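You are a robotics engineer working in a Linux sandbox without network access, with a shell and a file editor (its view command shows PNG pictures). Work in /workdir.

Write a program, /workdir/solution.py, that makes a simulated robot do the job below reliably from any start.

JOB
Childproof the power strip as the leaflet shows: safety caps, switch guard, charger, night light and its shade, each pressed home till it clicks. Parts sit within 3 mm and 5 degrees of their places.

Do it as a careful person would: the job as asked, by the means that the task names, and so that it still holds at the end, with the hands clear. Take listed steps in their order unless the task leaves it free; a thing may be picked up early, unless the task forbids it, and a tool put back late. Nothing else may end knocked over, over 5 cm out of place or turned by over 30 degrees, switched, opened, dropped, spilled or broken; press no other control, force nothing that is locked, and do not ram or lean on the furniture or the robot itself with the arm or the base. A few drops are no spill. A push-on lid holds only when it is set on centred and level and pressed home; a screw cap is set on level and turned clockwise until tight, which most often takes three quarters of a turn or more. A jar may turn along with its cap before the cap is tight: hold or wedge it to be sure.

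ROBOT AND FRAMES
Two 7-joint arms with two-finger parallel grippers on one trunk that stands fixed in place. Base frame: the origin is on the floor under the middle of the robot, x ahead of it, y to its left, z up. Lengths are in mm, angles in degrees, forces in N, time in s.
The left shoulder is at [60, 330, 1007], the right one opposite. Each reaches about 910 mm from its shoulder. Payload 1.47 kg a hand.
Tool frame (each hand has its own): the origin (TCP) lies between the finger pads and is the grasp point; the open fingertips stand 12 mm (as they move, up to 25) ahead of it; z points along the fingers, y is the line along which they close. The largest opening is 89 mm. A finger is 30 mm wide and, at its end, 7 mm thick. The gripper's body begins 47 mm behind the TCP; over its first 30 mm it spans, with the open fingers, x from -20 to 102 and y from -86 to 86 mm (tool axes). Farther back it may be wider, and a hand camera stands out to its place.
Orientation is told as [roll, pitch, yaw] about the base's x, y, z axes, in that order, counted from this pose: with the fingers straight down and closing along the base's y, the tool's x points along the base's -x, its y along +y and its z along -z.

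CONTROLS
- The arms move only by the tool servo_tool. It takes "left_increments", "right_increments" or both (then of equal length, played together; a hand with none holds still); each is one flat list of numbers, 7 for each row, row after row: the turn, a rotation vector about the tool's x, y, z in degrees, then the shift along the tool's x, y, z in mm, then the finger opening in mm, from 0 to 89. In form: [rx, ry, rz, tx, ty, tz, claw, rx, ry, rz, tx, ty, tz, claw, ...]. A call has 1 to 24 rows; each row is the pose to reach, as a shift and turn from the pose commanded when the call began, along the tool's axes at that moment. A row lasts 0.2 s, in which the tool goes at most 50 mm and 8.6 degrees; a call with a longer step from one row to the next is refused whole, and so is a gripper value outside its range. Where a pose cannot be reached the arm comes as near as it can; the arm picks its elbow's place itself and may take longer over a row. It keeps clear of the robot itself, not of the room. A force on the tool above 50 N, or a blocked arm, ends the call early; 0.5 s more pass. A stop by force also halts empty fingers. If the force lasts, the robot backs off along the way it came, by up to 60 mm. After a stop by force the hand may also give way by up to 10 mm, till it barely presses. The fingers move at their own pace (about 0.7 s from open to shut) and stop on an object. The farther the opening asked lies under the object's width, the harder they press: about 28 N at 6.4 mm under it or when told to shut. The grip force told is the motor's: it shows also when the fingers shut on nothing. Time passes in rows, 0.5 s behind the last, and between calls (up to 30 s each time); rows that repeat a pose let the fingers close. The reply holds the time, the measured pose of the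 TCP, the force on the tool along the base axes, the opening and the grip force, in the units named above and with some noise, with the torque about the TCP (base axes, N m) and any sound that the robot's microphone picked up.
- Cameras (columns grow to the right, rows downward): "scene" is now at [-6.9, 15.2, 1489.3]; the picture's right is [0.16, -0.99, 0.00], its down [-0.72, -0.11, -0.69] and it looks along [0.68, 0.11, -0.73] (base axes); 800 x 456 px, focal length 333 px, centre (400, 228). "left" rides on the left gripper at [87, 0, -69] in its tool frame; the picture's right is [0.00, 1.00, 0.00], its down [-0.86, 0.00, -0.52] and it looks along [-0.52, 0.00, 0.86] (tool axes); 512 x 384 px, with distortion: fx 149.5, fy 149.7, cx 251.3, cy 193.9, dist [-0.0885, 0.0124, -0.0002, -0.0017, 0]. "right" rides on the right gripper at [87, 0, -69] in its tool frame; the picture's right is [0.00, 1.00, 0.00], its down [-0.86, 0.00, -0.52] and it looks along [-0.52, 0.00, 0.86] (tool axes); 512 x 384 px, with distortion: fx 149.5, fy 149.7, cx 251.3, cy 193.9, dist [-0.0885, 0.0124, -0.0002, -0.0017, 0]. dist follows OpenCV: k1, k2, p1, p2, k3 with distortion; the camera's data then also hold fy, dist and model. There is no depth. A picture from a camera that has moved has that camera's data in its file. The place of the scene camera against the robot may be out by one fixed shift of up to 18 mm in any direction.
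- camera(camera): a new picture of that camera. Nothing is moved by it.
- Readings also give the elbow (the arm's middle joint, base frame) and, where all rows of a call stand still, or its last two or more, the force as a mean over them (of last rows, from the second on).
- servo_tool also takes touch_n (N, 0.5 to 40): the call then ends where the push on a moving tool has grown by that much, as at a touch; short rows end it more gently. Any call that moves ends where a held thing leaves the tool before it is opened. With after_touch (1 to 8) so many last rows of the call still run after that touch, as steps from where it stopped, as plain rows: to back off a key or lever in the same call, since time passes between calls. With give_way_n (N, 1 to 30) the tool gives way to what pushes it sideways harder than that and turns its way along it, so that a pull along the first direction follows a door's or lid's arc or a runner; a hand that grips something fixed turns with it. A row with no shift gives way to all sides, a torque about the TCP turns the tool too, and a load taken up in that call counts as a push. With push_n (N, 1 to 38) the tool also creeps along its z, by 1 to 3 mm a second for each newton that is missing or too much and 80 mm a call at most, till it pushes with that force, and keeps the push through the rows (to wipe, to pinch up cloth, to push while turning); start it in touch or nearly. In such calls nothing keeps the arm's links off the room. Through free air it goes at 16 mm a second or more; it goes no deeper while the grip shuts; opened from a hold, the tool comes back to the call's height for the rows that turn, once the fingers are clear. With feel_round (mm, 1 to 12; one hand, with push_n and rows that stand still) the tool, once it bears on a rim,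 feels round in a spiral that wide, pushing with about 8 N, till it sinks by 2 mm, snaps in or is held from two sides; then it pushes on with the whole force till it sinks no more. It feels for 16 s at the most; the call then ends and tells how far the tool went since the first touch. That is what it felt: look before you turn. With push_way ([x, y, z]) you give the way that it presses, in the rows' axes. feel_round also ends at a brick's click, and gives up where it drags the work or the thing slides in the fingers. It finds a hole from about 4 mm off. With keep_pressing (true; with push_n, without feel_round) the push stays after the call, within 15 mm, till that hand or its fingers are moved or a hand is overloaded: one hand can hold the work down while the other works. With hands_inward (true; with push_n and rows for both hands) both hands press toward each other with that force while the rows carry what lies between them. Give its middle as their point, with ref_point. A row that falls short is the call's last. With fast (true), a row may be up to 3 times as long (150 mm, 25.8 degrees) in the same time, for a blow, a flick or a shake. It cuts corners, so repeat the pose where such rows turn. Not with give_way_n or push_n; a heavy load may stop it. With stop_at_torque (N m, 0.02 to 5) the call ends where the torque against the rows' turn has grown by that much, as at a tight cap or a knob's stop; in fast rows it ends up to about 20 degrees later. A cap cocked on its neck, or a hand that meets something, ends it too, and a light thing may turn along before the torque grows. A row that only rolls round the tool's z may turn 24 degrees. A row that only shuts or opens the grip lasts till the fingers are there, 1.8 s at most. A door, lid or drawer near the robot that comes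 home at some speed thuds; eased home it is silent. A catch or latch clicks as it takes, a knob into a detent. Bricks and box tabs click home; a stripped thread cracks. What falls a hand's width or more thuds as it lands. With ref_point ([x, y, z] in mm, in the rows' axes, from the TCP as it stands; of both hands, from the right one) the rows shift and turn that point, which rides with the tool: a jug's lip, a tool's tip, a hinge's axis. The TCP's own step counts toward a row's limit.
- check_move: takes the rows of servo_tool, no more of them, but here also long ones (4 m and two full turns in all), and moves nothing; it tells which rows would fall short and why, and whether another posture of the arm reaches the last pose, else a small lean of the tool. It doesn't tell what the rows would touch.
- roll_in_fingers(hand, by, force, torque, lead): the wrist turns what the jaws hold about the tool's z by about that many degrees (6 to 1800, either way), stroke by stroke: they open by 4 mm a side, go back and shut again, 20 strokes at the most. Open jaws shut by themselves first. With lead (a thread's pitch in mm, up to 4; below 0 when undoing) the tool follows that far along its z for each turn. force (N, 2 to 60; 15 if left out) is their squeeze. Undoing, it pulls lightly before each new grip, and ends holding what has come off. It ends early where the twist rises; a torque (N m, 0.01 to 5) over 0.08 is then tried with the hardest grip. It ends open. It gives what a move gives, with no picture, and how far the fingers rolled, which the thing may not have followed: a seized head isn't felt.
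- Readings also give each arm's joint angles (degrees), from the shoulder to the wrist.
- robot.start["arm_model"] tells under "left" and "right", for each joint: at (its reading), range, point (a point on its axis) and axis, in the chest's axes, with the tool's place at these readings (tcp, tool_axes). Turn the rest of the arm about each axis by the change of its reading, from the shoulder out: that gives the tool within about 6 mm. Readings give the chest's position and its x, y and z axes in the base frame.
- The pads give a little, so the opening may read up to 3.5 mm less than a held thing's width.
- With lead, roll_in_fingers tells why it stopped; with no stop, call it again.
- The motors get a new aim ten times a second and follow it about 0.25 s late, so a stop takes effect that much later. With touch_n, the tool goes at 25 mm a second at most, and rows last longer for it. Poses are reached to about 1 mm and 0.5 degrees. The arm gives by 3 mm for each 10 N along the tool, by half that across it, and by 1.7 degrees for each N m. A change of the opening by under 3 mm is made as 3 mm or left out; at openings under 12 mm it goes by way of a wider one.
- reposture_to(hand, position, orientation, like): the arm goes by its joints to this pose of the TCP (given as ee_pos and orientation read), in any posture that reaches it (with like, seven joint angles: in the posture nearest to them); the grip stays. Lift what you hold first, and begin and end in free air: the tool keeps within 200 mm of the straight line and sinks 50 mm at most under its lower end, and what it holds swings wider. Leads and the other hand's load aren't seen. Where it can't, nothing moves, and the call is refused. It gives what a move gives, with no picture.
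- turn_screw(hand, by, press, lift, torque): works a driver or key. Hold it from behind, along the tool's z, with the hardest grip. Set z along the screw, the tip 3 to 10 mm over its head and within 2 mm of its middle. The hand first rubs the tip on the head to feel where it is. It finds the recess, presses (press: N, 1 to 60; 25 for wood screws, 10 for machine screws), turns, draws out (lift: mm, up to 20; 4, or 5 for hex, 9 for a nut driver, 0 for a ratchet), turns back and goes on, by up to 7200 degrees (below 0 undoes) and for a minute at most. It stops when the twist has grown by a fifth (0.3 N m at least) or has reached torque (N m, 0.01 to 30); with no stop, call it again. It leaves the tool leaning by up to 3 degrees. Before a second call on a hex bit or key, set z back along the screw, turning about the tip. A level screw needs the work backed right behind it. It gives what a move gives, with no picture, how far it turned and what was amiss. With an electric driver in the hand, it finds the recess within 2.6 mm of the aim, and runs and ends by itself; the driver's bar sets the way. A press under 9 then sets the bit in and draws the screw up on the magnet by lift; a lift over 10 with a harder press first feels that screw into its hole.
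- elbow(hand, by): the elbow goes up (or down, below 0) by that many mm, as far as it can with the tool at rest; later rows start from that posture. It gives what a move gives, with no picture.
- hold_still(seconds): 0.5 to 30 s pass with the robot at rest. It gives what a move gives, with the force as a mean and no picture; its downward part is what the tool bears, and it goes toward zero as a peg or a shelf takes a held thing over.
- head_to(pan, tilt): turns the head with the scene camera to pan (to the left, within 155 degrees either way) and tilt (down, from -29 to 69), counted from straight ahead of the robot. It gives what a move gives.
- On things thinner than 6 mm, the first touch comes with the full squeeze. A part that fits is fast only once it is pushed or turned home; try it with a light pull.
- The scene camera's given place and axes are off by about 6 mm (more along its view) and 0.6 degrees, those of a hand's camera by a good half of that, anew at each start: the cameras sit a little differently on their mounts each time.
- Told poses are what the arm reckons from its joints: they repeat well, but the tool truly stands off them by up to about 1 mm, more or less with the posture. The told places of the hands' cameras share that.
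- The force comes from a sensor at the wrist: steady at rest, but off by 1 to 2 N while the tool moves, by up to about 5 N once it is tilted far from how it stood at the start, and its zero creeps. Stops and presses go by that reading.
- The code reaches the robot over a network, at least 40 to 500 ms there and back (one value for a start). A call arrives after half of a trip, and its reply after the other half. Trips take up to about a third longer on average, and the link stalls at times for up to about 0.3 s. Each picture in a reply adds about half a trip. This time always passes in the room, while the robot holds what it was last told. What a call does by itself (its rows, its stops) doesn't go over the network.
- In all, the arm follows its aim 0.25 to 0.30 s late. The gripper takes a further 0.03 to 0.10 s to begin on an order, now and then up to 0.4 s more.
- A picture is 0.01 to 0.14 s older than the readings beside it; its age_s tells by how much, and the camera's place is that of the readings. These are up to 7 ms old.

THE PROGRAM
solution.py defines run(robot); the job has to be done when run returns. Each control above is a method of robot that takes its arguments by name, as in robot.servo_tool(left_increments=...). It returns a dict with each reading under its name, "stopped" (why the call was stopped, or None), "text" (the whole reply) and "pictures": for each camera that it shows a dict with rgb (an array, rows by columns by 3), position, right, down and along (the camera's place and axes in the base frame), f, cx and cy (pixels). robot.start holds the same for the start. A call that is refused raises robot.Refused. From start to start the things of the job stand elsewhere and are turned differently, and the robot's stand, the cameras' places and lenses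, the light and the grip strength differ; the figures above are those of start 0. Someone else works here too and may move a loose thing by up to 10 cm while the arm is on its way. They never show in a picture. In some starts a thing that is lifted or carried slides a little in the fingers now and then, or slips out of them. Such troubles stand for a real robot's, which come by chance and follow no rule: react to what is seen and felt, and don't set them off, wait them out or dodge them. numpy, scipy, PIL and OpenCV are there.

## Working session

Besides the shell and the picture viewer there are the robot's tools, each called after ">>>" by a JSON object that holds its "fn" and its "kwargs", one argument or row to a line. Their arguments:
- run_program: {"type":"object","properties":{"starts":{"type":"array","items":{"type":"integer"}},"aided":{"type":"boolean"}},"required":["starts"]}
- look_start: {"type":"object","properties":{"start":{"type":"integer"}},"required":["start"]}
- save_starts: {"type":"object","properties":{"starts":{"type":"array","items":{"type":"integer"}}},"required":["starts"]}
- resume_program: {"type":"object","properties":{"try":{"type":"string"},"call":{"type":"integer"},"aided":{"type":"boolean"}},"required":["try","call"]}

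Start 0 reads:
t: 0.0
left_ee_pos: [459.2, 273.1, 1022.8]
left_orientation: [0.0, 0.0, 0.0]
left_force: [0.0, 0.0, 0.0]
left_wrist_torque: [0.0, 0.0, 0.0]
left_grip_width: 88.7
left_grasp_force: 0.1
left_joint angles: [68.2, -24.9, -50.8, 122.0, -19.8, 75.2, -154.6]
left_elbow: [63.2, 431.8, 1286.9]
right_ee_pos: [376.6, -575.2, 1067.9]
right_orientation: [0.0, 0.0, 0.0]
right_force: [0.0, 0.0, 0.0]
right_wrist_torque: [0.0, 0.0, 0.0]
right_grip_width: 88.7
right_grasp_force: 0.0
right_joint angles: [-48.3, -15.5, 9.1, 116.2, 2.5, 79.2, 140.0]
right_elbow: [47.0, -302.9, 1302.9]
chest position: [-0.1, -0.1, 1007.1]
chest axes: [[1.0, -0.0004, 0.0], [0.0004, 1.0, 0.0], [0.0, 0.0, 1.0]]
head pan, tilt: [9.1, 46.7]
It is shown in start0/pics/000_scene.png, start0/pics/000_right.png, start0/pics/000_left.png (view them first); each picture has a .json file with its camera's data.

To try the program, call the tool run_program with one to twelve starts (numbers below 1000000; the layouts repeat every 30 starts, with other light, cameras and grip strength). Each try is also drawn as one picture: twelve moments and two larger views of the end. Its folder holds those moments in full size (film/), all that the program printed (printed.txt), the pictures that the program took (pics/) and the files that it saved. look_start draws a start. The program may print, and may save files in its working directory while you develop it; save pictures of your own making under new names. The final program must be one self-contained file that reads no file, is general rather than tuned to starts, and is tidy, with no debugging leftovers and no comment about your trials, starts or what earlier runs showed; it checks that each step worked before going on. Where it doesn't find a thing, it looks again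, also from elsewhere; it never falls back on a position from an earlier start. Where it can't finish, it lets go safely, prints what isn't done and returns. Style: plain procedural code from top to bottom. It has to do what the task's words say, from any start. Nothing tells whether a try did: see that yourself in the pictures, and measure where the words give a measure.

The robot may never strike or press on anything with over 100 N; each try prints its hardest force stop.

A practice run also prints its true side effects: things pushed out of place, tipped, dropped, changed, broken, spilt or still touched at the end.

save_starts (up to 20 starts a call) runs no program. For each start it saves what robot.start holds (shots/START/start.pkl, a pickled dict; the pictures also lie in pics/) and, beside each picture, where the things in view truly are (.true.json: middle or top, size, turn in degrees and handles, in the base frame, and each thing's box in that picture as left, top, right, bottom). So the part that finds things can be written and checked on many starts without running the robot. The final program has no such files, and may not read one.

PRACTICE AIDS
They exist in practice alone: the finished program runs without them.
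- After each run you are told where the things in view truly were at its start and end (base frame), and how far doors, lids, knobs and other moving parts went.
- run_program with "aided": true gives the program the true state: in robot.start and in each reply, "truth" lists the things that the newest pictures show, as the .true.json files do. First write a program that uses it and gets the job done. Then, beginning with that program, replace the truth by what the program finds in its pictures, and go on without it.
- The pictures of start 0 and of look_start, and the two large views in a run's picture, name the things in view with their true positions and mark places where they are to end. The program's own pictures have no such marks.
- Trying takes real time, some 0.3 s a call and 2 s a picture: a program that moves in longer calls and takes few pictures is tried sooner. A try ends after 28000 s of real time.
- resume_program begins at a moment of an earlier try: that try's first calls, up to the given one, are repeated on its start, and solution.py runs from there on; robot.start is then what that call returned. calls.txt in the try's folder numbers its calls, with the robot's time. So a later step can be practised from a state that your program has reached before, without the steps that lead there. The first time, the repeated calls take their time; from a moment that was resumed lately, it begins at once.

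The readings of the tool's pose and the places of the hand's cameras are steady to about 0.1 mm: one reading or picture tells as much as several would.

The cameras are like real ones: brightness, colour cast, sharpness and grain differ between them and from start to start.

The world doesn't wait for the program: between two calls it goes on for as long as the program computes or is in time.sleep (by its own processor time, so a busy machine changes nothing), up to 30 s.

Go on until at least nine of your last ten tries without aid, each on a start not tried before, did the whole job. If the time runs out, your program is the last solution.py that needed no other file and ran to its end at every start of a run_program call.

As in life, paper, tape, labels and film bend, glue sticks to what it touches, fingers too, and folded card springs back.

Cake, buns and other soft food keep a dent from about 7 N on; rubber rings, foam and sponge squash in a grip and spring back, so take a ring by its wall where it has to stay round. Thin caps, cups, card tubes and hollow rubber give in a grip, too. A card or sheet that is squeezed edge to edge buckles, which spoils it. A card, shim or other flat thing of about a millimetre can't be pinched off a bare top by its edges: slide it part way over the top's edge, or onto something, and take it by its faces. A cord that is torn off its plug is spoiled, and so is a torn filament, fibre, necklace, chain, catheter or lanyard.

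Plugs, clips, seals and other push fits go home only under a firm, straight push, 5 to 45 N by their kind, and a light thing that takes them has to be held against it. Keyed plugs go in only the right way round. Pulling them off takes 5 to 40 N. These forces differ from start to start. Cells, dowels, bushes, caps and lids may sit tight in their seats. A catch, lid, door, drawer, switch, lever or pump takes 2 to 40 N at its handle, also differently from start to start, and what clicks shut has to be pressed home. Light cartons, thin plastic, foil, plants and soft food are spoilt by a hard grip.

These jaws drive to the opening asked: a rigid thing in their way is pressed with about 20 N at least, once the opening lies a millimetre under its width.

```bash
cd /workdir; ls -laR . | head -50; cat start0/pics/*.json; nproc; free -g; python3 -c "import cv2, scipy, numpy; print(cv2.__version__, scipy.__version__, numpy.__version__)"; pip list 2>/dev/null
```

```text
.:
total 16
drwxr-xr-x  4 agent agent 4096 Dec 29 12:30 .
drwxr-xr-x 22 root  root  4096 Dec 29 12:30 ..
drwxr-xr-x  2 agent agent 4096 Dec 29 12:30 pics
drwxr-xr-x  3 agent agent 4096 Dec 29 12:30 start0

./pics:
total 8
drwxr-xr-x 2 agent agent 4096 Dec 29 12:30 .
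drwxr-xr-x 4 agent agent 4096 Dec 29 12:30 ..

./start0:
total 12
drwxr-xr-x 3 agent agent 4096 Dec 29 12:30 .
drwxr-xr-x 4 agent agent 4096 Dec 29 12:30 ..
drwxr-xr-x 2 agent agent 4096 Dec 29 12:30 pics

./start0/pics:
total 1236
drwxr-xr-x 2 agent agent   4096 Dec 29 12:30 .
drwxr-xr-x 3 agent agent   4096 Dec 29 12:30 ..
-rw-r--r-- 1 agent agent    272 Jan  1  1970 000_left.json
-rw-r--r-- 1 agent agent 310577 Jan  1  1970 000_left.png
-rw-r--r-- 1 agent agent    273 Jan  1  1970 000_right.json
-rw-r--r-- 1 agent agent 297441 Jan  1  1970 000_right.png
-rw-r--r-- 1 agent agent    194 Jan  1  1970 000_scene.json
-rw-r--r-- 1 agent agent 631888 Jan  1  1970 000_scene.png
{"position": [372.1, 273.2, 1092.5], "right": [-0.0007, 1.0, 0.001], "down": [0.8555, 0.0001, 0.5177], "along": [0.5177, 0.0013, -0.8555], "f": 149.5, "cx": 251.3, "cy": 193.9, "fy": 149.7, "dist": [-0.0885, 0.0124, -0.0002, -0.0017, 0], "model": "radial", "age_s": 0.028}{"position": [289.7, -574.8, 1137.4], "right": [-0.0009, 1.0, 0.0007], "down": [0.8558, 0.0005, 0.5173], "along": [0.5173, 0.001, -0.8558], "f": 149.5, "cx": 251.3, "cy": 193.9, "fy": 149.7, "dist": [-0.0885, 0.0124, -0.0002, -0.0017, 0], "model": "radial", "age_s": 0.053}{"position": [-6.9, 15.2, 1489.3], "right": [0.1575, -0.9875, 0.0], "down": [-0.7184, -0.1146, -0.6862], "along": [0.6776, 0.1081, -0.7274], "f": 332.9, "cx": 400.0, "cy": 228.0, "age_s": 0.044}2
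               total        used        free      shared  buff/cache   available
Mem:               3           0           3           0           0           3
Swap:              0           0           0
4.12.0 1.16.1 2.3.5
```

View /workdir/start0/pics/000_scene.png

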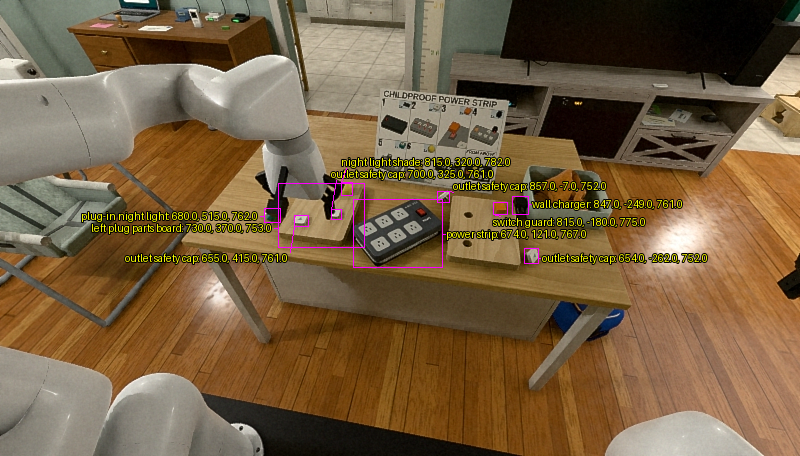

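View /workdir/start0/pics/000_right.png

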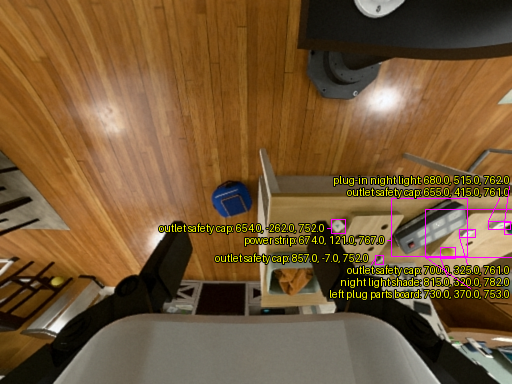

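View /workdir/start0/pics/000_left.png

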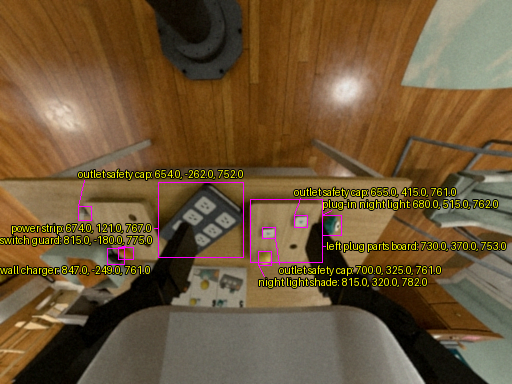

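>>> {"fn": "save_starts", "kwargs": {
  "starts": [0,1,2,3,4,5,6,7,8,9,10,11,12,13,14,15,16,17,18,19]
}}

```text
shots/0: start.pkl, pics/000_scene.true.json, pics/000_right.true.json, pics/000_left.true.json
shots/1: start.pkl, pics/000_scene.true.json, pics/000_right.true.json, pics/000_left.true.json
shots/2: start.pkl, pics/000_scene.true.json, pics/000_right.true.json, pics/000_left.true.json
shots/3: start.pkl, pics/000_scene.true.json, pics/000_right.true.json, pics/000_left.true.json
shots/4: start.pkl, pics/000_scene.true.json, pics/000_right.true.json, pics/000_left.true.json
shots/5: start.pkl, pics/000_scene.true.json, pics/000_right.true.json, pics/000_left.true.json
shots/6: start.pkl, pics/000_scene.true.json, pics/000_right.true.json, pics/000_left.true.json
shots/7: start.pkl, pics/000_scene.true.json, pics/000_right.true.json, pics/000_left.true.json
shots/8: start.pkl, pics/000_scene.true.json, pics/000_right.true.json, pics/000_left.true.json
shots/9: start.pkl, pics/000_scene.true.json, pics/000_right.true.json, pics/000_left.true.json
shots/10: start.pkl, pics/000_scene.true.json, pics/000_right.true.json, pics/000_left.true.json
shots/11: start.pkl, pics/000_scene.true.json, pics/000_right.true.json, pics/000_left.true.json
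shots/12: start.pkl, pics/000_scene.true.json, pics/000_right.true.json, pics/000_left.true.json
shots/13: start.pkl, pics/000_scene.true.json, pics/000_right.true.json, pics/000_left.true.json
shots/14: start.pkl, pics/000_scene.true.json, pics/000_right.true.json, pics/000_left.true.json
shots/15: start.pkl, pics/000_scene.true.json, pics/000_right.true.json, pics/000_left.true.json
shots/16: start.pkl, pics/000_scene.true.json, pics/000_right.true.json, pics/000_left.true.json
shots/17: start.pkl, pics/000_scene.true.json, pics/000_right.true.json, pics/000_left.true.json
shots/18: start.pkl, pics/000_scene.true.json, pics/000_right.true.json, pics/000_left.true.json
shots/19: start.pkl, pics/000_scene.true.json, pics/000_right.true.json, pics/000_left.true.json
```

>>> {"fn": "look_start", "kwargs": {
  "start": 1
}}

```text
t: 0.0
left_ee_pos: [396.8, 239.3, 1053.1]
left_orientation: [0.0, -0.1, 0.1]
left_force: [0.0, 0.0, 0.0]
left_wrist_torque: [0.0, 0.0, 0.0]
left_grip_width: 88.8
left_grasp_force: 0.1
left_joint angles: [81.6, -43.7, -46.7, 125.3, -30.3, 88.1, -134.7]
left_elbow: [72.0, 510.2, 1244.0]
right_ee_pos: [449.6, -110.9, 1008.9]
right_orientation: [0.0, 0.0, -0.2]
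right_force: [0.0, 0.0, 0.0]
right_wrist_torque: [0.0, 0.0, 0.0]
right_grip_width: 88.8
right_grasp_force: 0.0
right_joint angles: [30.0, -5.7, -0.6, 116.3, 0.0, 69.4, -150.5]
right_elbow: [80.1, -319.2, 1304.0]
chest position: [-0.1, -0.1, 1007.0]
chest axes: [[1.0, -0.0004, 0.0], [0.0004, 1.0, 0.0], [0.0, 0.0, 1.0]]
head pan, tilt: [11.9, 48.2]
pictures: runs/002_start1/pics/000_scene.png, runs/002_start1/pics/000_right.png, runs/002_start1/pics/000_left.png
```

```bash
cd /workdir; ls -R shots/0 runs; cat shots/0/pics/000_scene.true.json; echo; python3 -c "
import pickle
s=pickle.load(open('shots/0/start.pkl','rb'))
for k,v in s.items():
    if k=='pictures':
        for c,p in v.items(): print(c,{a:(b if a!='rgb' else b.shape) for a,b in p.items()})
    else: print(k,repr(v))
"
```

```text
runs:
002_start1

runs/002_start1:
pics

runs/002_start1/pics:
000_left.json
000_left.png
000_right.json
000_right.png
000_scene.json
000_scene.png

shots/0:
pics
start.pkl

shots/0/pics:
000_left.json
000_left.png
000_left.true.json
000_right.json
000_right.png
000_right.true.json
000_scene.json
000_scene.png
000_scene.true.json
{"time_s": 0.0, "things": [{"name": "power strip", "centre": [674.0, 121.0, 767.0], "size": [236.0, 140.0, 55.0], "yaw": 134.0, "tilt": 0, "foot_top_z": [740.0, 795.0], "box": [353, 199, 442, 267]}, {"name": "outlet safety cap", "centre": [655.0, 415.0, 761.0], "size": [34.0, 36.0, 31.0], "yaw": -86.0, "tilt": 0, "foot_top_z": [746.0, 777.0], "box": [294, 215, 308, 226]}, {"name": "outlet safety cap", "centre": [700.0, 325.0, 761.0], "size": [34.0, 36.0, 31.0], "yaw": 3.0, "tilt": 0, "foot_top_z": [746.0, 777.0], "box": [331, 209, 341, 219]}, {"name": "outlet safety cap", "centre": [857.0, -7.0, 752.0], "size": [34.0, 36.0, 31.0], "yaw": -30.0, "tilt": 55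, "foot_top_z": [728.0, 776.0], "box": [437, 191, 449, 202]}, {"name": "outlet safety cap", "centre": [654.0, -262.0, 752.0], "size": [34.0, 36.0, 31.0], "yaw": 56.0, "tilt": 57, "foot_top_z": [729.0, 775.0], "box": [524, 248, 538, 263]}, {"name": "switch guard", "centre": [815.0, -180.0, 775.0], "size": [30.0, 38.0, 18.0], "yaw": -78.0, "tilt": 0, "foot_top_z": [766.0, 784.0], "box": [493, 202, 507, 214]}, {"name": "wall charger", "centre": [847.0, -249.0, 761.0], "size": [38.0, 40.0, 62.0], "yaw": -88.0, "tilt": 90, "foot_top_z": [740.0, 782.0], "box": [512, 196, 528, 214]}, {"name": "plug-in night light", "centre": [680.0, 515.0, 762.0], "size": [42.0, 44.0, 59.0], "yaw": 23.0, "tilt": 46, "foot_top_z": [726.0, 799.0], "box": [264, 208, 280, 222]}, {"name": "night light shade", "centre": [815.0, 320.0, 782.0], "size": [42.0, 42.0, 33.0], "yaw": -90.0, "tilt": 0, "foot_top_z": [766.0, 799.0], "box": [341, 182, 352, 195]}, {"name": "left plug parts board", "centre": [730.0, 370.0, 753.0], "size": [200.0, 260.0, 26.0], "yaw": -90.0, "tilt": 0, "foot_top_z": [740.0, 766.0], "box": [278, 183, 364, 247]}]}
stopped None
text 't: 0.0\nleft_ee_pos: [459.2, 273.1, 1022.8]\nleft_orientation: [0.0, 0.0, 0.0]\nleft_force: [0.0, 0.0, 0.0]\nleft_wrist_torque: [0.0, 0.0, 0.0]\nleft_grip_width: 88.7\nleft_grasp_force: 0.1\nleft_joint angles: [68.2, -24.9, -50.8, 122.0, -19.8, 75.2, -154.6]\nleft_elbow: [63.2, 431.8, 1286.9]\nright_ee_pos: [376.6, -575.2, 1067.9]\nright_orientation: [0.0, 0.0, 0.0]\nright_force: [0.0, 0.0, 0.0]\nright_wrist_torque: [0.0, 0.0, 0.0]\nright_grip_width: 88.7\nright_grasp_force: 0.0\nright_joint angles: [-48.3, -15.5, 9.1, 116.2, 2.5, 79.2, 140.0]\nright_elbow: [47.0, -302.9, 1302.9]\nchest position: [-0.1, -0.1, 1007.1]\nchest axes: [[1.0, -0.0004, 0.0], [0.0004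, 1.0, 0.0], [0.0, 0.0, 1.0]]\nhead pan, tilt: [9.1, 46.7]'
t 0.0
left_ee_pos [459.2, 273.1, 1022.8]
left_orientation [0.0, 0.0, 0.0]
left_force [0.0, 0.0, 0.0]
left_wrist_torque [0.0, 0.0, 0.0]
left_grip_width 88.7
left_grasp_force 0.1
left_joint angles [68.2, -24.9, -50.8, 122.0, -19.8, 75.2, -154.6]
left_elbow [63.2, 431.8, 1286.9]
right_ee_pos [376.6, -575.2, 1067.9]
right_orientation [0.0, 0.0, 0.0]
right_force [0.0, 0.0, 0.0]
right_wrist_torque [0.0, 0.0, 0.0]
right_grip_width 88.7
right_grasp_force 0.0
right_joint angles [-48.3, -15.5, 9.1, 116.2, 2.5, 79.2, 140.0]
right_elbow [47.0, -302.9, 1302.9]
chest position [-0.1, -0.1, 1007.1]
chest axes [[1.0, -0.0004, 0.0], [0.0004, 1.0, 0.0], [0.0, 0.0, 1.0]]
head pan, tilt [9.1, 46.7]
scene {'position': array([  -6.9,   15.2, 1489.3]), 'right': array([ 0.1575, -0.9875,  0.    ]), 'down': array([-0.7184, -0.1146, -0.6862]), 'along': array([ 0.6776,  0.1081, -0.7274]), 'f': 332.9, 'cx': 400.0, 'cy': 228.0, 'age_s': 0.044, 'rgb': (456, 800, 3)}
right {'position': array([ 289.7, -574.8, 1137.4]), 'right': array([-9.e-04,  1.e+00,  7.e-04]), 'down': array([8.558e-01, 5.000e-04, 5.173e-01]), 'along': array([ 0.5173,  0.001 , -0.8558]), 'f': 149.5, 'cx': 251.3, 'cy': 193.9, 'fy': 149.7, 'dist': array([-0.0885,  0.0124, -0.0002, -0.0017,  0.    ]), 'model': 'radial', 'age_s': 0.053, 'rgb': (384, 512, 3)}
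left {'position': array([ 372.1,  273.2, 1092.5]), 'right': array([-7.e-04,  1.e+00,  1.e-03]), 'down': array([8.555e-01, 1.000e-04, 5.177e-01]), 'along': array([ 0.5177,  0.0013, -0.8555]), 'f': 149.5, 'cx': 251.3, 'cy': 193.9, 'fy': 149.7, 'dist': array([-0.0885,  0.0124, -0.0002, -0.0017,  0.    ]), 'model': 'radial', 'age_s': 0.028, 'rgb': (384, 512, 3)}
arm_model {'left': {'at': [68.21, -24.95, -50.85, 122.04, -19.8, 75.22, -154.61], 'range': [[-175.0, 175.0], [-116.0, 118.0], [-175.0, 175.0], [-3.0, 181.0], [-175.0, 175.0], [-95.0, 178.0], [-175.0, 175.0]], 'point': [[60.0, 330.0, 0.0], [60.0, 330.0, 0.0], [14.1, 444.8, 265.7], [63.1, 432.0, 279.6], [390.3, 305.7, 262.7], [390.3, 305.7, 262.7], [459.0, 273.2, 165.7]], 'axis': [[0.0, 0.0, -1.0], [0.9286, 0.3712, 0.0], [0.1566, -0.3917, -0.9067], [0.3253, 0.8872, -0.3271], [-0.8736, 0.4144, 0.2553], [0.4287, 0.9034, 0.0005], [0.0, -0.0005, 1.0]], 'slides': [False, False, False, False, False, False, False], 'tcp': [459.0, 273.3, 15.9], 'tool_axes': [[-1.0, 0.0, 0.0], [0.0, 1.0, 0.0005], [0.0, 0.0005, -1.0]]}, 'right': {'at': [-48.32, -15.47, 9.15, 116.16, 2.47, 79.16, 140.01], 'range': [[-175.0, 175.0], [-116.0, 118.0], [-175.0, 175.0], [-3.0, 181.0], [-175.0, 175.0], [-95.0, 178.0], [-175.0, 175.0]], 'point': [[60.0, -330.0, 0.0], [60.0, -330.0, 0.0], [8.0, -271.6, 282.4], [47.5, -303.4, 296.2], [318.6, -526.3, 307.6], [318.6, -526.3, 307.6], [376.8, -575.0, 210.6]], 'axis': [[0.0, 0.0, 1.0], [0.7468, 0.665, 0.0], [-0.1774, 0.1992, 0.9638], [0.6355, 0.771, -0.0424], [0.7527, -0.6308, -0.1886], [0.6423, 0.7665, -0.0001], [-0.0005, 0.0003, -1.0]], 'slides': [False, False, False, False, False, False, False], 'tcp': [376.8, -575.0, 60.8], 'tool_axes': [[-1.0, -0.0005, 0.0005], [-0.0005, 1.0, 0.0003], [-0.0005, 0.0003, -1.0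]]}}
```

>>> {"fn": "save_starts", "kwargs": {
  "starts": [20,21,22,23,24,25,26,27,28,29]
}}

```text
shots/20: start.pkl, pics/000_scene.true.json, pics/000_right.true.json, pics/000_left.true.json
shots/21: start.pkl, pics/000_scene.true.json, pics/000_right.true.json, pics/000_left.true.json
shots/22: start.pkl, pics/000_scene.true.json, pics/000_right.true.json, pics/000_left.true.json
shots/23: start.pkl, pics/000_scene.true.json, pics/000_right.true.json, pics/000_left.true.json
shots/24: start.pkl, pics/000_scene.true.json, pics/000_right.true.json, pics/000_left.true.json
shots/25: start.pkl, pics/000_scene.true.json, pics/000_right.true.json, pics/000_left.true.json
shots/26: start.pkl, pics/000_scene.true.json, pics/000_right.true.json, pics/000_left.true.json
shots/27: start.pkl, pics/000_scene.true.json, pics/000_right.true.json, pics/000_left.true.json
shots/28: start.pkl, pics/000_scene.true.json, pics/000_right.true.json, pics/000_left.true.json
shots/29: start.pkl, pics/000_scene.true.json, pics/000_right.true.json, pics/000_left.true.json
```

View /workdir/runs/002_start1/pics/000_scene.png

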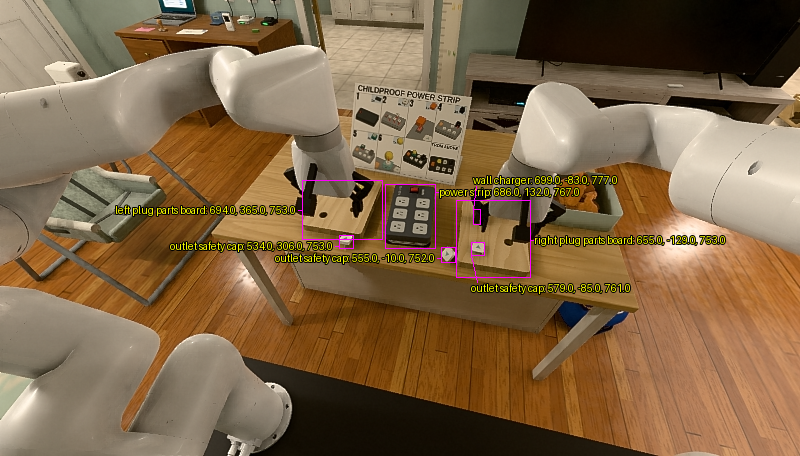

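```bash
cd /workdir; mkdir -p dev; cat > dev/truth.py <<'E'
import json,glob,sys
def load(s):
    T={}
    for c in ['scene','left','right']:
        for t in json.load(open(f'/workdir/shots/{s}/pics/000_{c}.true.json'))['things']:
            T[(t['name'],tuple(t['centre']))]=t
    return list(T.values())
if __name__=='__main__':
  for s in range(30):
    print('---',s)
    for t in sorted(load(s),key=lambda t:t['name']):
        print('  ',t['name'][:22].ljust(22),[int(x) for x in t['centre']],[int(x) for x in t['size']],t['yaw'],t['tilt'],[int(x) for x in t['foot_top_z']],{k:v for k,v in t.items() if k not in('name','centre','size','yaw','tilt','foot_top_z','box')} or '')
E
python3 dev/truth.py | head -190
```

```text
--- 0
   left plug parts board  [730, 370, 753] [200, 260, 26] -90.0 0 [740, 766] 
   night light shade      [815, 320, 782] [42, 42, 33] -90.0 0 [766, 799] 
   outlet safety cap      [655, 415, 761] [34, 36, 31] -86.0 0 [746, 777] 
   outlet safety cap      [700, 325, 761] [34, 36, 31] 3.0 0 [746, 777] 
   outlet safety cap      [857, -7, 752] [34, 36, 31] -30.0 55 [728, 776] 
   outlet safety cap      [654, -262, 752] [34, 36, 31] 56.0 57 [729, 775] 
   plug-in night light    [680, 515, 762] [42, 44, 59] 23.0 46 [726, 799] 
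   power strip            [674, 121, 767] [236, 140, 55] 134.0 0 [740, 795] 
   switch guard           [815, -180, 775] [30, 38, 18] -78.0 0 [766, 784] 
   wall charger           [847, -249, 761] [38, 40, 62] -88.0 90 [740, 782] 
--- 1
   left plug parts board  [694, 365, 753] [200, 260, 26] -90.0 0 [740, 766] 
   night light shade      [779, 315, 782] [42, 42, 33] -90.0 0 [766, 799] 
   outlet safety cap      [694, 492, 752] [34, 36, 31] -104.0 57 [729, 775] 
   outlet safety cap      [534, 306, 753] [34, 36, 31] -92.0 16 [733, 773] 
   outlet safety cap      [579, -85, 761] [34, 36, 31] -94.0 0 [746, 777] 
   outlet safety cap      [555, -10, 752] [34, 36, 31] 41.0 55 [728, 776] 
   plug-in night light    [788, 497, 761] [42, 44, 59] -80.0 90 [740, 782] 
   power strip            [686, 132, 767] [236, 140, 55] -175.0 0 [740, 795] 
   right plug parts board [655, -129, 753] [200, 260, 26] -89.0 0 [740, 766] 
   switch guard           [741, -178, 775] [30, 38, 18] -77.0 0 [766, 784] 
   wall charger           [699, -83, 777] [38, 40, 62] -83.0 0 [746, 808] 
--- 2
   left plug parts board  [601, 347, 753] [200, 260, 26] -93.0 0 [740, 766] 
   night light shade      [684, 292, 782] [42, 42, 33] -93.0 0 [766, 799] 
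   outlet safety cap      [514, 214, 752] [34, 36, 31] -156.0 57 [729, 775] 
   outlet safety cap      [569, 303, 761] [34, 36, 31] 0.0 0 [746, 777] 
   outlet safety cap      [469, -112, 752] [34, 36, 31] -8.0 57 [729, 775] 
   outlet safety cap      [592, -235, 761] [34, 36, 31] 178.0 0 [746, 777] 
   plug-in night light    [649, 389, 775] [42, 44, 59] -96.0 0 [746, 805] 
   power strip            [620, 14, 767] [236, 140, 55] 178.0 0 [740, 795] 
   switch guard           [707, -248, 775] [30, 38, 18] -82.0 0 [766, 784] 
   wall charger           [673, -150, 777] [38, 40, 62] -88.0 0 [746, 808] 
--- 3
   left plug parts board  [630, 270, 753] [200, 260, 26] -90.0 0 [740, 766] 
   night light shade      [715, 220, 782] [42, 42, 33] -90.0 0 [766, 799] 
   outlet safety cap      [555, 315, 761] [34, 36, 31] -86.0 0 [746, 777] 
   outlet safety cap      [600, 225, 761] [34, 36, 31] 3.0 0 [746, 777] 
   outlet safety cap      [505, -113, 752] [34, 36, 31] 1.0 55 [728, 776] 
   outlet safety cap      [617, -354, 752] [34, 36, 31] 50.0 57 [729, 775] 
   plug-in night light    [579, 423, 762] [42, 44, 59] 19.0 46 [726, 799] 
   power strip            [602, 40, 767] [236, 140, 55] 21.0 0 [740, 795] 
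   right plug parts board [630, -230, 753] [200, 260, 26] -90.0 0 [740, 766] 
   switch guard           [715, -280, 775] [30, 38, 18] -78.0 0 [766, 784] 
   wall charger           [787, -165, 764] [38, 40, 62] -4.0 77 [735, 793] 
--- 4
   left plug parts board  [738, 361, 753] [200, 260, 26] -88.0 0 [740, 766] 
   night light shade      [825, 314, 782] [42, 42, 33] -88.0 0 [766, 799] 
   outlet safety cap      [696, 474, 753] [34, 36, 31] 100.0 14 [733, 774] 
   outlet safety cap      [710, 314, 761] [34, 36, 31] 5.0 0 [746, 777] 
   outlet safety cap      [661, -75, 761] [34, 36, 31] -104.0 0 [746, 777] 
   outlet safety cap      [692, -171, 761] [34, 36, 31] 173.0 0 [746, 777] 
   plug-in night light    [781, 407, 775] [42, 44, 59] -91.0 0 [746, 805] 
   power strip            [681, 117, 767] [236, 140, 55] -158.0 0 [740, 795] 
   right plug parts board [728, -131, 753] [200, 260, 26] -99.0 0 [740, 766] 
   switch guard           [805, -193, 775] [30, 38, 18] -87.0 0 [766, 784] 
   wall charger           [780, -93, 777] [38, 40, 62] -93.0 0 [746, 808] 
--- 5
   left plug parts board  [636, 377, 753] [200, 260, 26] -83.0 0 [740, 766] 
   night light shade      [727, 338, 782] [42, 42, 33] -83.0 0 [766, 799] 
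   outlet safety cap      [546, 502, 752] [34, 36, 31] 33.0 55 [728, 776] 
   outlet safety cap      [547, 239, 752] [34, 36, 31] -96.0 57 [729, 775] 
   outlet safety cap      [482, -166, 752] [34, 36, 31] -130.0 57 [729, 775] 
   outlet safety cap      [653, -261, 752] [34, 36, 31] 86.0 57 [729, 775] 
   plug-in night light    [676, 428, 775] [42, 44, 59] -86.0 0 [746, 805] 
   power strip            [660, 120, 767] [236, 140, 55] -90.0 0 [740, 795] 
   right plug parts board [630, -130, 753] [200, 260, 26] -90.0 0 [740, 766] 
   switch guard           [715, -180, 775] [30, 38, 18] -78.0 0 [766, 784] 
   wall charger           [675, -85, 777] [38, 40, 62] -84.0 0 [746, 808] 
--- 6
   left plug parts board  [655, 293, 753] [200, 260, 26] -87.0 0 [740, 766] 
   night light shade      [742, 248, 782] [42, 42, 33] -87.0 0 [766, 799] 
   outlet safety cap      [577, 334, 761] [34, 36, 31] -83.0 0 [746, 777] 
   outlet safety cap      [466, 215, 752] [34, 36, 31] 87.0 55 [728, 776] 
   outlet safety cap      [549, -156, 761] [34, 36, 31] -90.0 0 [746, 777] 
   outlet safety cap      [602, -242, 761] [34, 36, 31] -173.0 0 [746, 777] 
   plug-in night light    [558, 446, 761] [42, 44, 59] 95.0 90 [740, 782] 
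   power strip            [602, 55, 767] [236, 140, 55] -160.0 0 [740, 795] 
   right plug parts board [628, -195, 753] [200, 260, 26] -85.0 0 [740, 766] 
   switch guard           [717, -238, 775] [30, 38, 18] -73.0 0 [766, 784] 
   wall charger           [669, -146, 777] [38, 40, 62] -79.0 0 [746, 808] 
--- 7
   left plug parts board  [630, 320, 753] [200, 260, 26] -90.0 0 [740, 766] 
   night light shade      [715, 270, 782] [42, 42, 33] -90.0 0 [766, 799] 
   outlet safety cap      [555, 365, 761] [34, 36, 31] -86.0 0 [746, 777] 
   outlet safety cap      [600, 275, 761] [34, 36, 31] 3.0 0 [746, 777] 
   outlet safety cap      [509, -288, 752] [34, 36, 31] -45.0 57 [729, 775] 
   outlet safety cap      [568, -216, 761] [34, 36, 31] 174.0 0 [746, 777] 
   plug-in night light    [688, 490, 762] [42, 44, 59] 1.0 90 [740, 784] 
   power strip            [616, 85, 767] [236, 140, 55] -92.0 0 [740, 795] 
   right plug parts board [604, -175, 753] [200, 260, 26] -98.0 0 [740, 766] 
   switch guard           [682, -236, 775] [30, 38, 18] -86.0 0 [766, 784] 
   wall charger           [788, -115, 759] [38, 40, 62] 47.0 90 [740, 778] 
--- 8
   left plug parts board  [608, 322, 753] [200, 260, 26] -93.0 0 [740, 766] 
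   night light shade      [690, 267, 782] [42, 42, 33] -93.0 0 [766, 799] 
   outlet safety cap      [536, 370, 761] [34, 36, 31] -89.0 0 [746, 777] 
   outlet safety cap      [576, 278, 761] [34, 36, 31] 0.0 0 [746, 777] 
   outlet safety cap      [485, -253, 752] [34, 36, 31] 111.0 55 [728, 776] 
   outlet safety cap      [611, -222, 761] [34, 36, 31] -176.0 0 [746, 777] 
   plug-in night light    [620, 474, 762] [42, 44, 59] 68.0 48 [727, 797] 
   power strip            [660, 70, 767] [236, 140, 55] -90.0 0 [740, 795] 
   switch guard           [726, -223, 775] [30, 38, 18] -76.0 0 [766, 784] 
   wall charger           [683, -130, 777] [38, 40, 62] -82.0 0 [746, 808] 
--- 9
   night light shade      [710, 271, 782] [42, 42, 33] -89.0 0 [766, 799] 
   outlet safety cap      [549, 364, 761] [34, 36, 31] -85.0 0 [746, 777] 
   outlet safety cap      [722, 451, 752] [34, 36, 31] -97.0 57 [729, 775] 
   outlet safety cap      [561, -317, 752] [34, 36, 31] -62.0 57 [729, 775] 
   outlet safety cap      [489, -255, 752] [34, 36, 31] -111.0 57 [729, 775] 
   plug-in night light    [669, 365, 775] [42, 44, 59] -92.0 0 [746, 805] 
   power strip            [580, 98, 767] [236, 140, 55] 162.0 0 [740, 795] 
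   right plug parts board [630, -172, 753] [200, 260, 26] -84.0 0 [740, 766] 
   switch guard           [720, -214, 775] [30, 38, 18] -72.0 0 [766, 784] 
   wall charger           [671, -123, 777] [38, 40, 62] -78.0 0 [746, 808] 
--- 10
   left plug parts board  [618, 266, 753] [200, 260, 26] -70.0 0 [740, 766] 
   night light shade      [715, 248, 782] [42, 42, 33] -70.0 0 [766, 799] 
   outlet safety cap      [532, 282, 761] [34, 36, 31] -66.0 0 [746, 777] 
   outlet safety cap      [605, 213, 761] [34, 36, 31] 23.0 0 [746, 777] 
   outlet safety cap      [489, -234, 752] [34, 36, 31] -119.0 57 [729, 775] 
   outlet safety cap      [632, -335, 761] [34, 36, 31] -171.0 0 [746, 777] 
   plug-in night light    [645, 323, 775] [42, 44, 59] -73.0 0 [746, 805] 
   power strip            [586, 35, 767] [236, 140, 55] 180.0 0 [740, 795] 
   switch guard           [747, -326, 775] [30, 38, 18] -71.0 0 [766, 784] 
   wall charger           [610, -140, 759] [38, 40, 62] -141.0 90 [740, 778] 
--- 11
   left plug parts board  [630, 220, 753] [200, 260, 26] -90.0 0 [740, 766] 
   night light shade      [715, 170, 782] [42, 42, 33] -90.0 0 [766, 799] 
   outlet safety cap      [546, 345, 752] [34, 36, 31] -88.0 57 [729, 775] 
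   outlet safety cap      [600, 175, 761] [34, 36, 31] 3.0 0 [746, 777] 
   outlet safety cap      [594, -320, 761] [34, 36, 31] -39.0 0 [746, 777] 
   outlet safety cap      [768, -177, 752] [34, 36, 31] -172.0 57 [729, 775] 
   plug-in night light    [675, 265, 775] [42, 44, 59] -93.0 0 [746, 805] 
   power strip            [621, -16, 767] [236, 140, 55] 27.0 0 [740, 795] 
   right plug parts board [629, -275, 753] [200, 260, 26] -98.0 0 [740, 766] 
   switch guard           [706, -337, 775] [30, 38, 18] -86.0 0 [766, 784] 
   wall charger           [680, -237, 777] [38, 40, 62] -92.0 0 [746, 808] 
--- 12
   left plug parts board  [632, 236, 753] [200, 260, 26] -80.0 0 [740, 766] 
   night light shade      [725, 202, 782] [42, 42, 33] -80.0 0 [766, 799] 
   outlet safety cap      [551, 267, 761] [34, 36, 31] -76.0 0 [746, 777] 
   outlet safety cap      [611, 187, 761] [34, 36, 31] 13.0 0 [746, 777] 
   outlet safety cap      [483, -167, 753] [34, 36, 31] -99.0 16 [733, 773] 
   outlet safety cap      [478, -292, 752] [34, 36, 31] 7.0 57 [729, 775] 
   plug-in night light    [669, 289, 775] [42, 44, 59] -83.0 0 [746, 805] 
   power strip            [659, 17, 767] [236, 140, 55] -5.0 0 [740, 795] 
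   right plug parts board [638, -243, 753] [200, 260, 26] -93.0 0 [740, 766] 
   switch guard           [720, -297, 775] [30, 38, 18] -81.0 0 [766, 784] 
   wall charger           [685, -200, 777] [38, 40, 62] -87.0 0 [746, 808] 
--- 13
   left plug parts board  [630, 420, 753] [200, 260, 26] -90.0 0 [740, 766] 
   night light shade      [715, 370, 782] [42, 42, 33] -90.0 0 [766, 799] 
   outlet safety cap      [622, 544, 752] [34, 36, 31] 89.0 57 [729, 775] 
   outlet safety cap      [749, 276, 752] [34, 36, 31] 100.0 57 [729, 775] 
   outlet safety cap      [602, -127, 761] [34, 36, 31] 110.0 0 [746, 777] 
   outlet safety cap      [636, -207, 752] [34, 36, 31] -71.0 57 [729, 775] 
   plug-in night light    [471, 572, 761] [42, 44, 59] -57.0 90 [740, 782] 
   power strip            [572, 137, 767] [236, 140, 55] 12.0 0 [740, 795] 
   switch guard           [715, -130, 775] [30, 38, 18] -78.0 0 [766, 784] 
   wall charger           [675, -35, 777] [38, 40, 62] -84.0 0 [746, 808] 
--- 14
   left plug parts board  [643, 211, 753] [200, 260, 26] -95.0 0 [740, 766] 
   night light shade      [724, 154, 782] [42, 42, 33] -95.0 0 [766, 799] 
   outlet safety cap      [479, 148, 752] [34, 36, 31] -6.0 57 [729, 775] 
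   outlet safety cap      [610, 168, 761] [34, 36, 31] -2.0 0 [746, 777] 
   outlet safety cap      [522, -398, 752] [34, 36, 31] -159.0 55 [728, 776] 
   outlet safety cap      [585, -326, 761] [34, 36, 31] 177.0 0 [746, 777] 
   plug-in night light    [601, 378, 761] [42, 44, 59] -84.0 90 [740, 782] 
   power strip            [633, -50, 767] [236, 140, 55] 167.0 0 [740, 795] 
   right plug parts board [618, -284, 753] [200, 260, 26] -95.0 0 [740, 766] 
   switch guard           [699, -341, 775] [30, 38, 18] -83.0 0 [766, 784] 
   wall charger           [667, -243, 777] [38, 40, 62] -89.0 0 [746, 808] 
--- 15
   left plug parts board  [633, 334, 753] [200, 260, 26] -93.0 0 [740, 766] 
   night light shade      [715, 280, 782] [42, 42, 33] -93.0 0 [766, 799] 
   outlet safety cap      [637, 463, 752] [34, 36, 31] -116.0 57 [729, 775] 
   outlet safety cap      [493, 286, 761] [34, 36, 31] 24.0 4 [744, 778] 
   outlet safety cap      [534, -141, 761] [34, 36, 31] -94.0 0 [746, 777] 
   outlet safety cap      [581, -230, 761] [34, 36, 31] -177.0 0 [746, 777] 
   plug-in night light    [680, 377, 775] [42, 44, 59] -96.0 0 [746, 805] 
   power strip            [602, 60, 767] [236, 140, 55] -148.0 0 [740, 795] 
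   switch guard           [696, -232, 775] [30, 38, 18] -77.0 0 [766, 784] 
   wall charger           [654, -138, 777] [38, 40, 62] -83.0 0 [746, 808] 
--- 16
   left plug parts board  [680, 370, 753] [200, 260, 26] -90.0 0 [740, 766] 
   night light shade      [765, 320, 782] [42, 42, 33] -90.0 0 [766, 799] 
   outlet safety cap      [654, 490, 753] [34, 36, 31] 43.0 16 [733, 773] 
   outlet safety cap      [533, 501, 752] [34, 36, 31] 28.0 55 [728, 776] 
```

```bash
cd /workdir; python3 - <<'E'
import pickle,cv2,numpy as np
for g in range(3):
    ims=[]
    for s in range(g*10,g*10+10):
        p=pickle.load(open(f'shots/{s}/start.pkl','rb'))['pictures']['scene']['rgb']
        im=cv2.resize(p[60:320,180:660],None,fx=1.6,fy=1.6,interpolation=cv2.INTER_CUBIC).copy()
        cv2.putText(im,str(s),(5,25),0,1,(255,255,0),2)
        ims.append(im)
    cv2.imwrite(f'pics/m{g}.png',np.vstack([np.hstack(ims[i:i+2]) for i in range(0,10,2)])[:,:,::-1])
E
```

```text
(no output)
```

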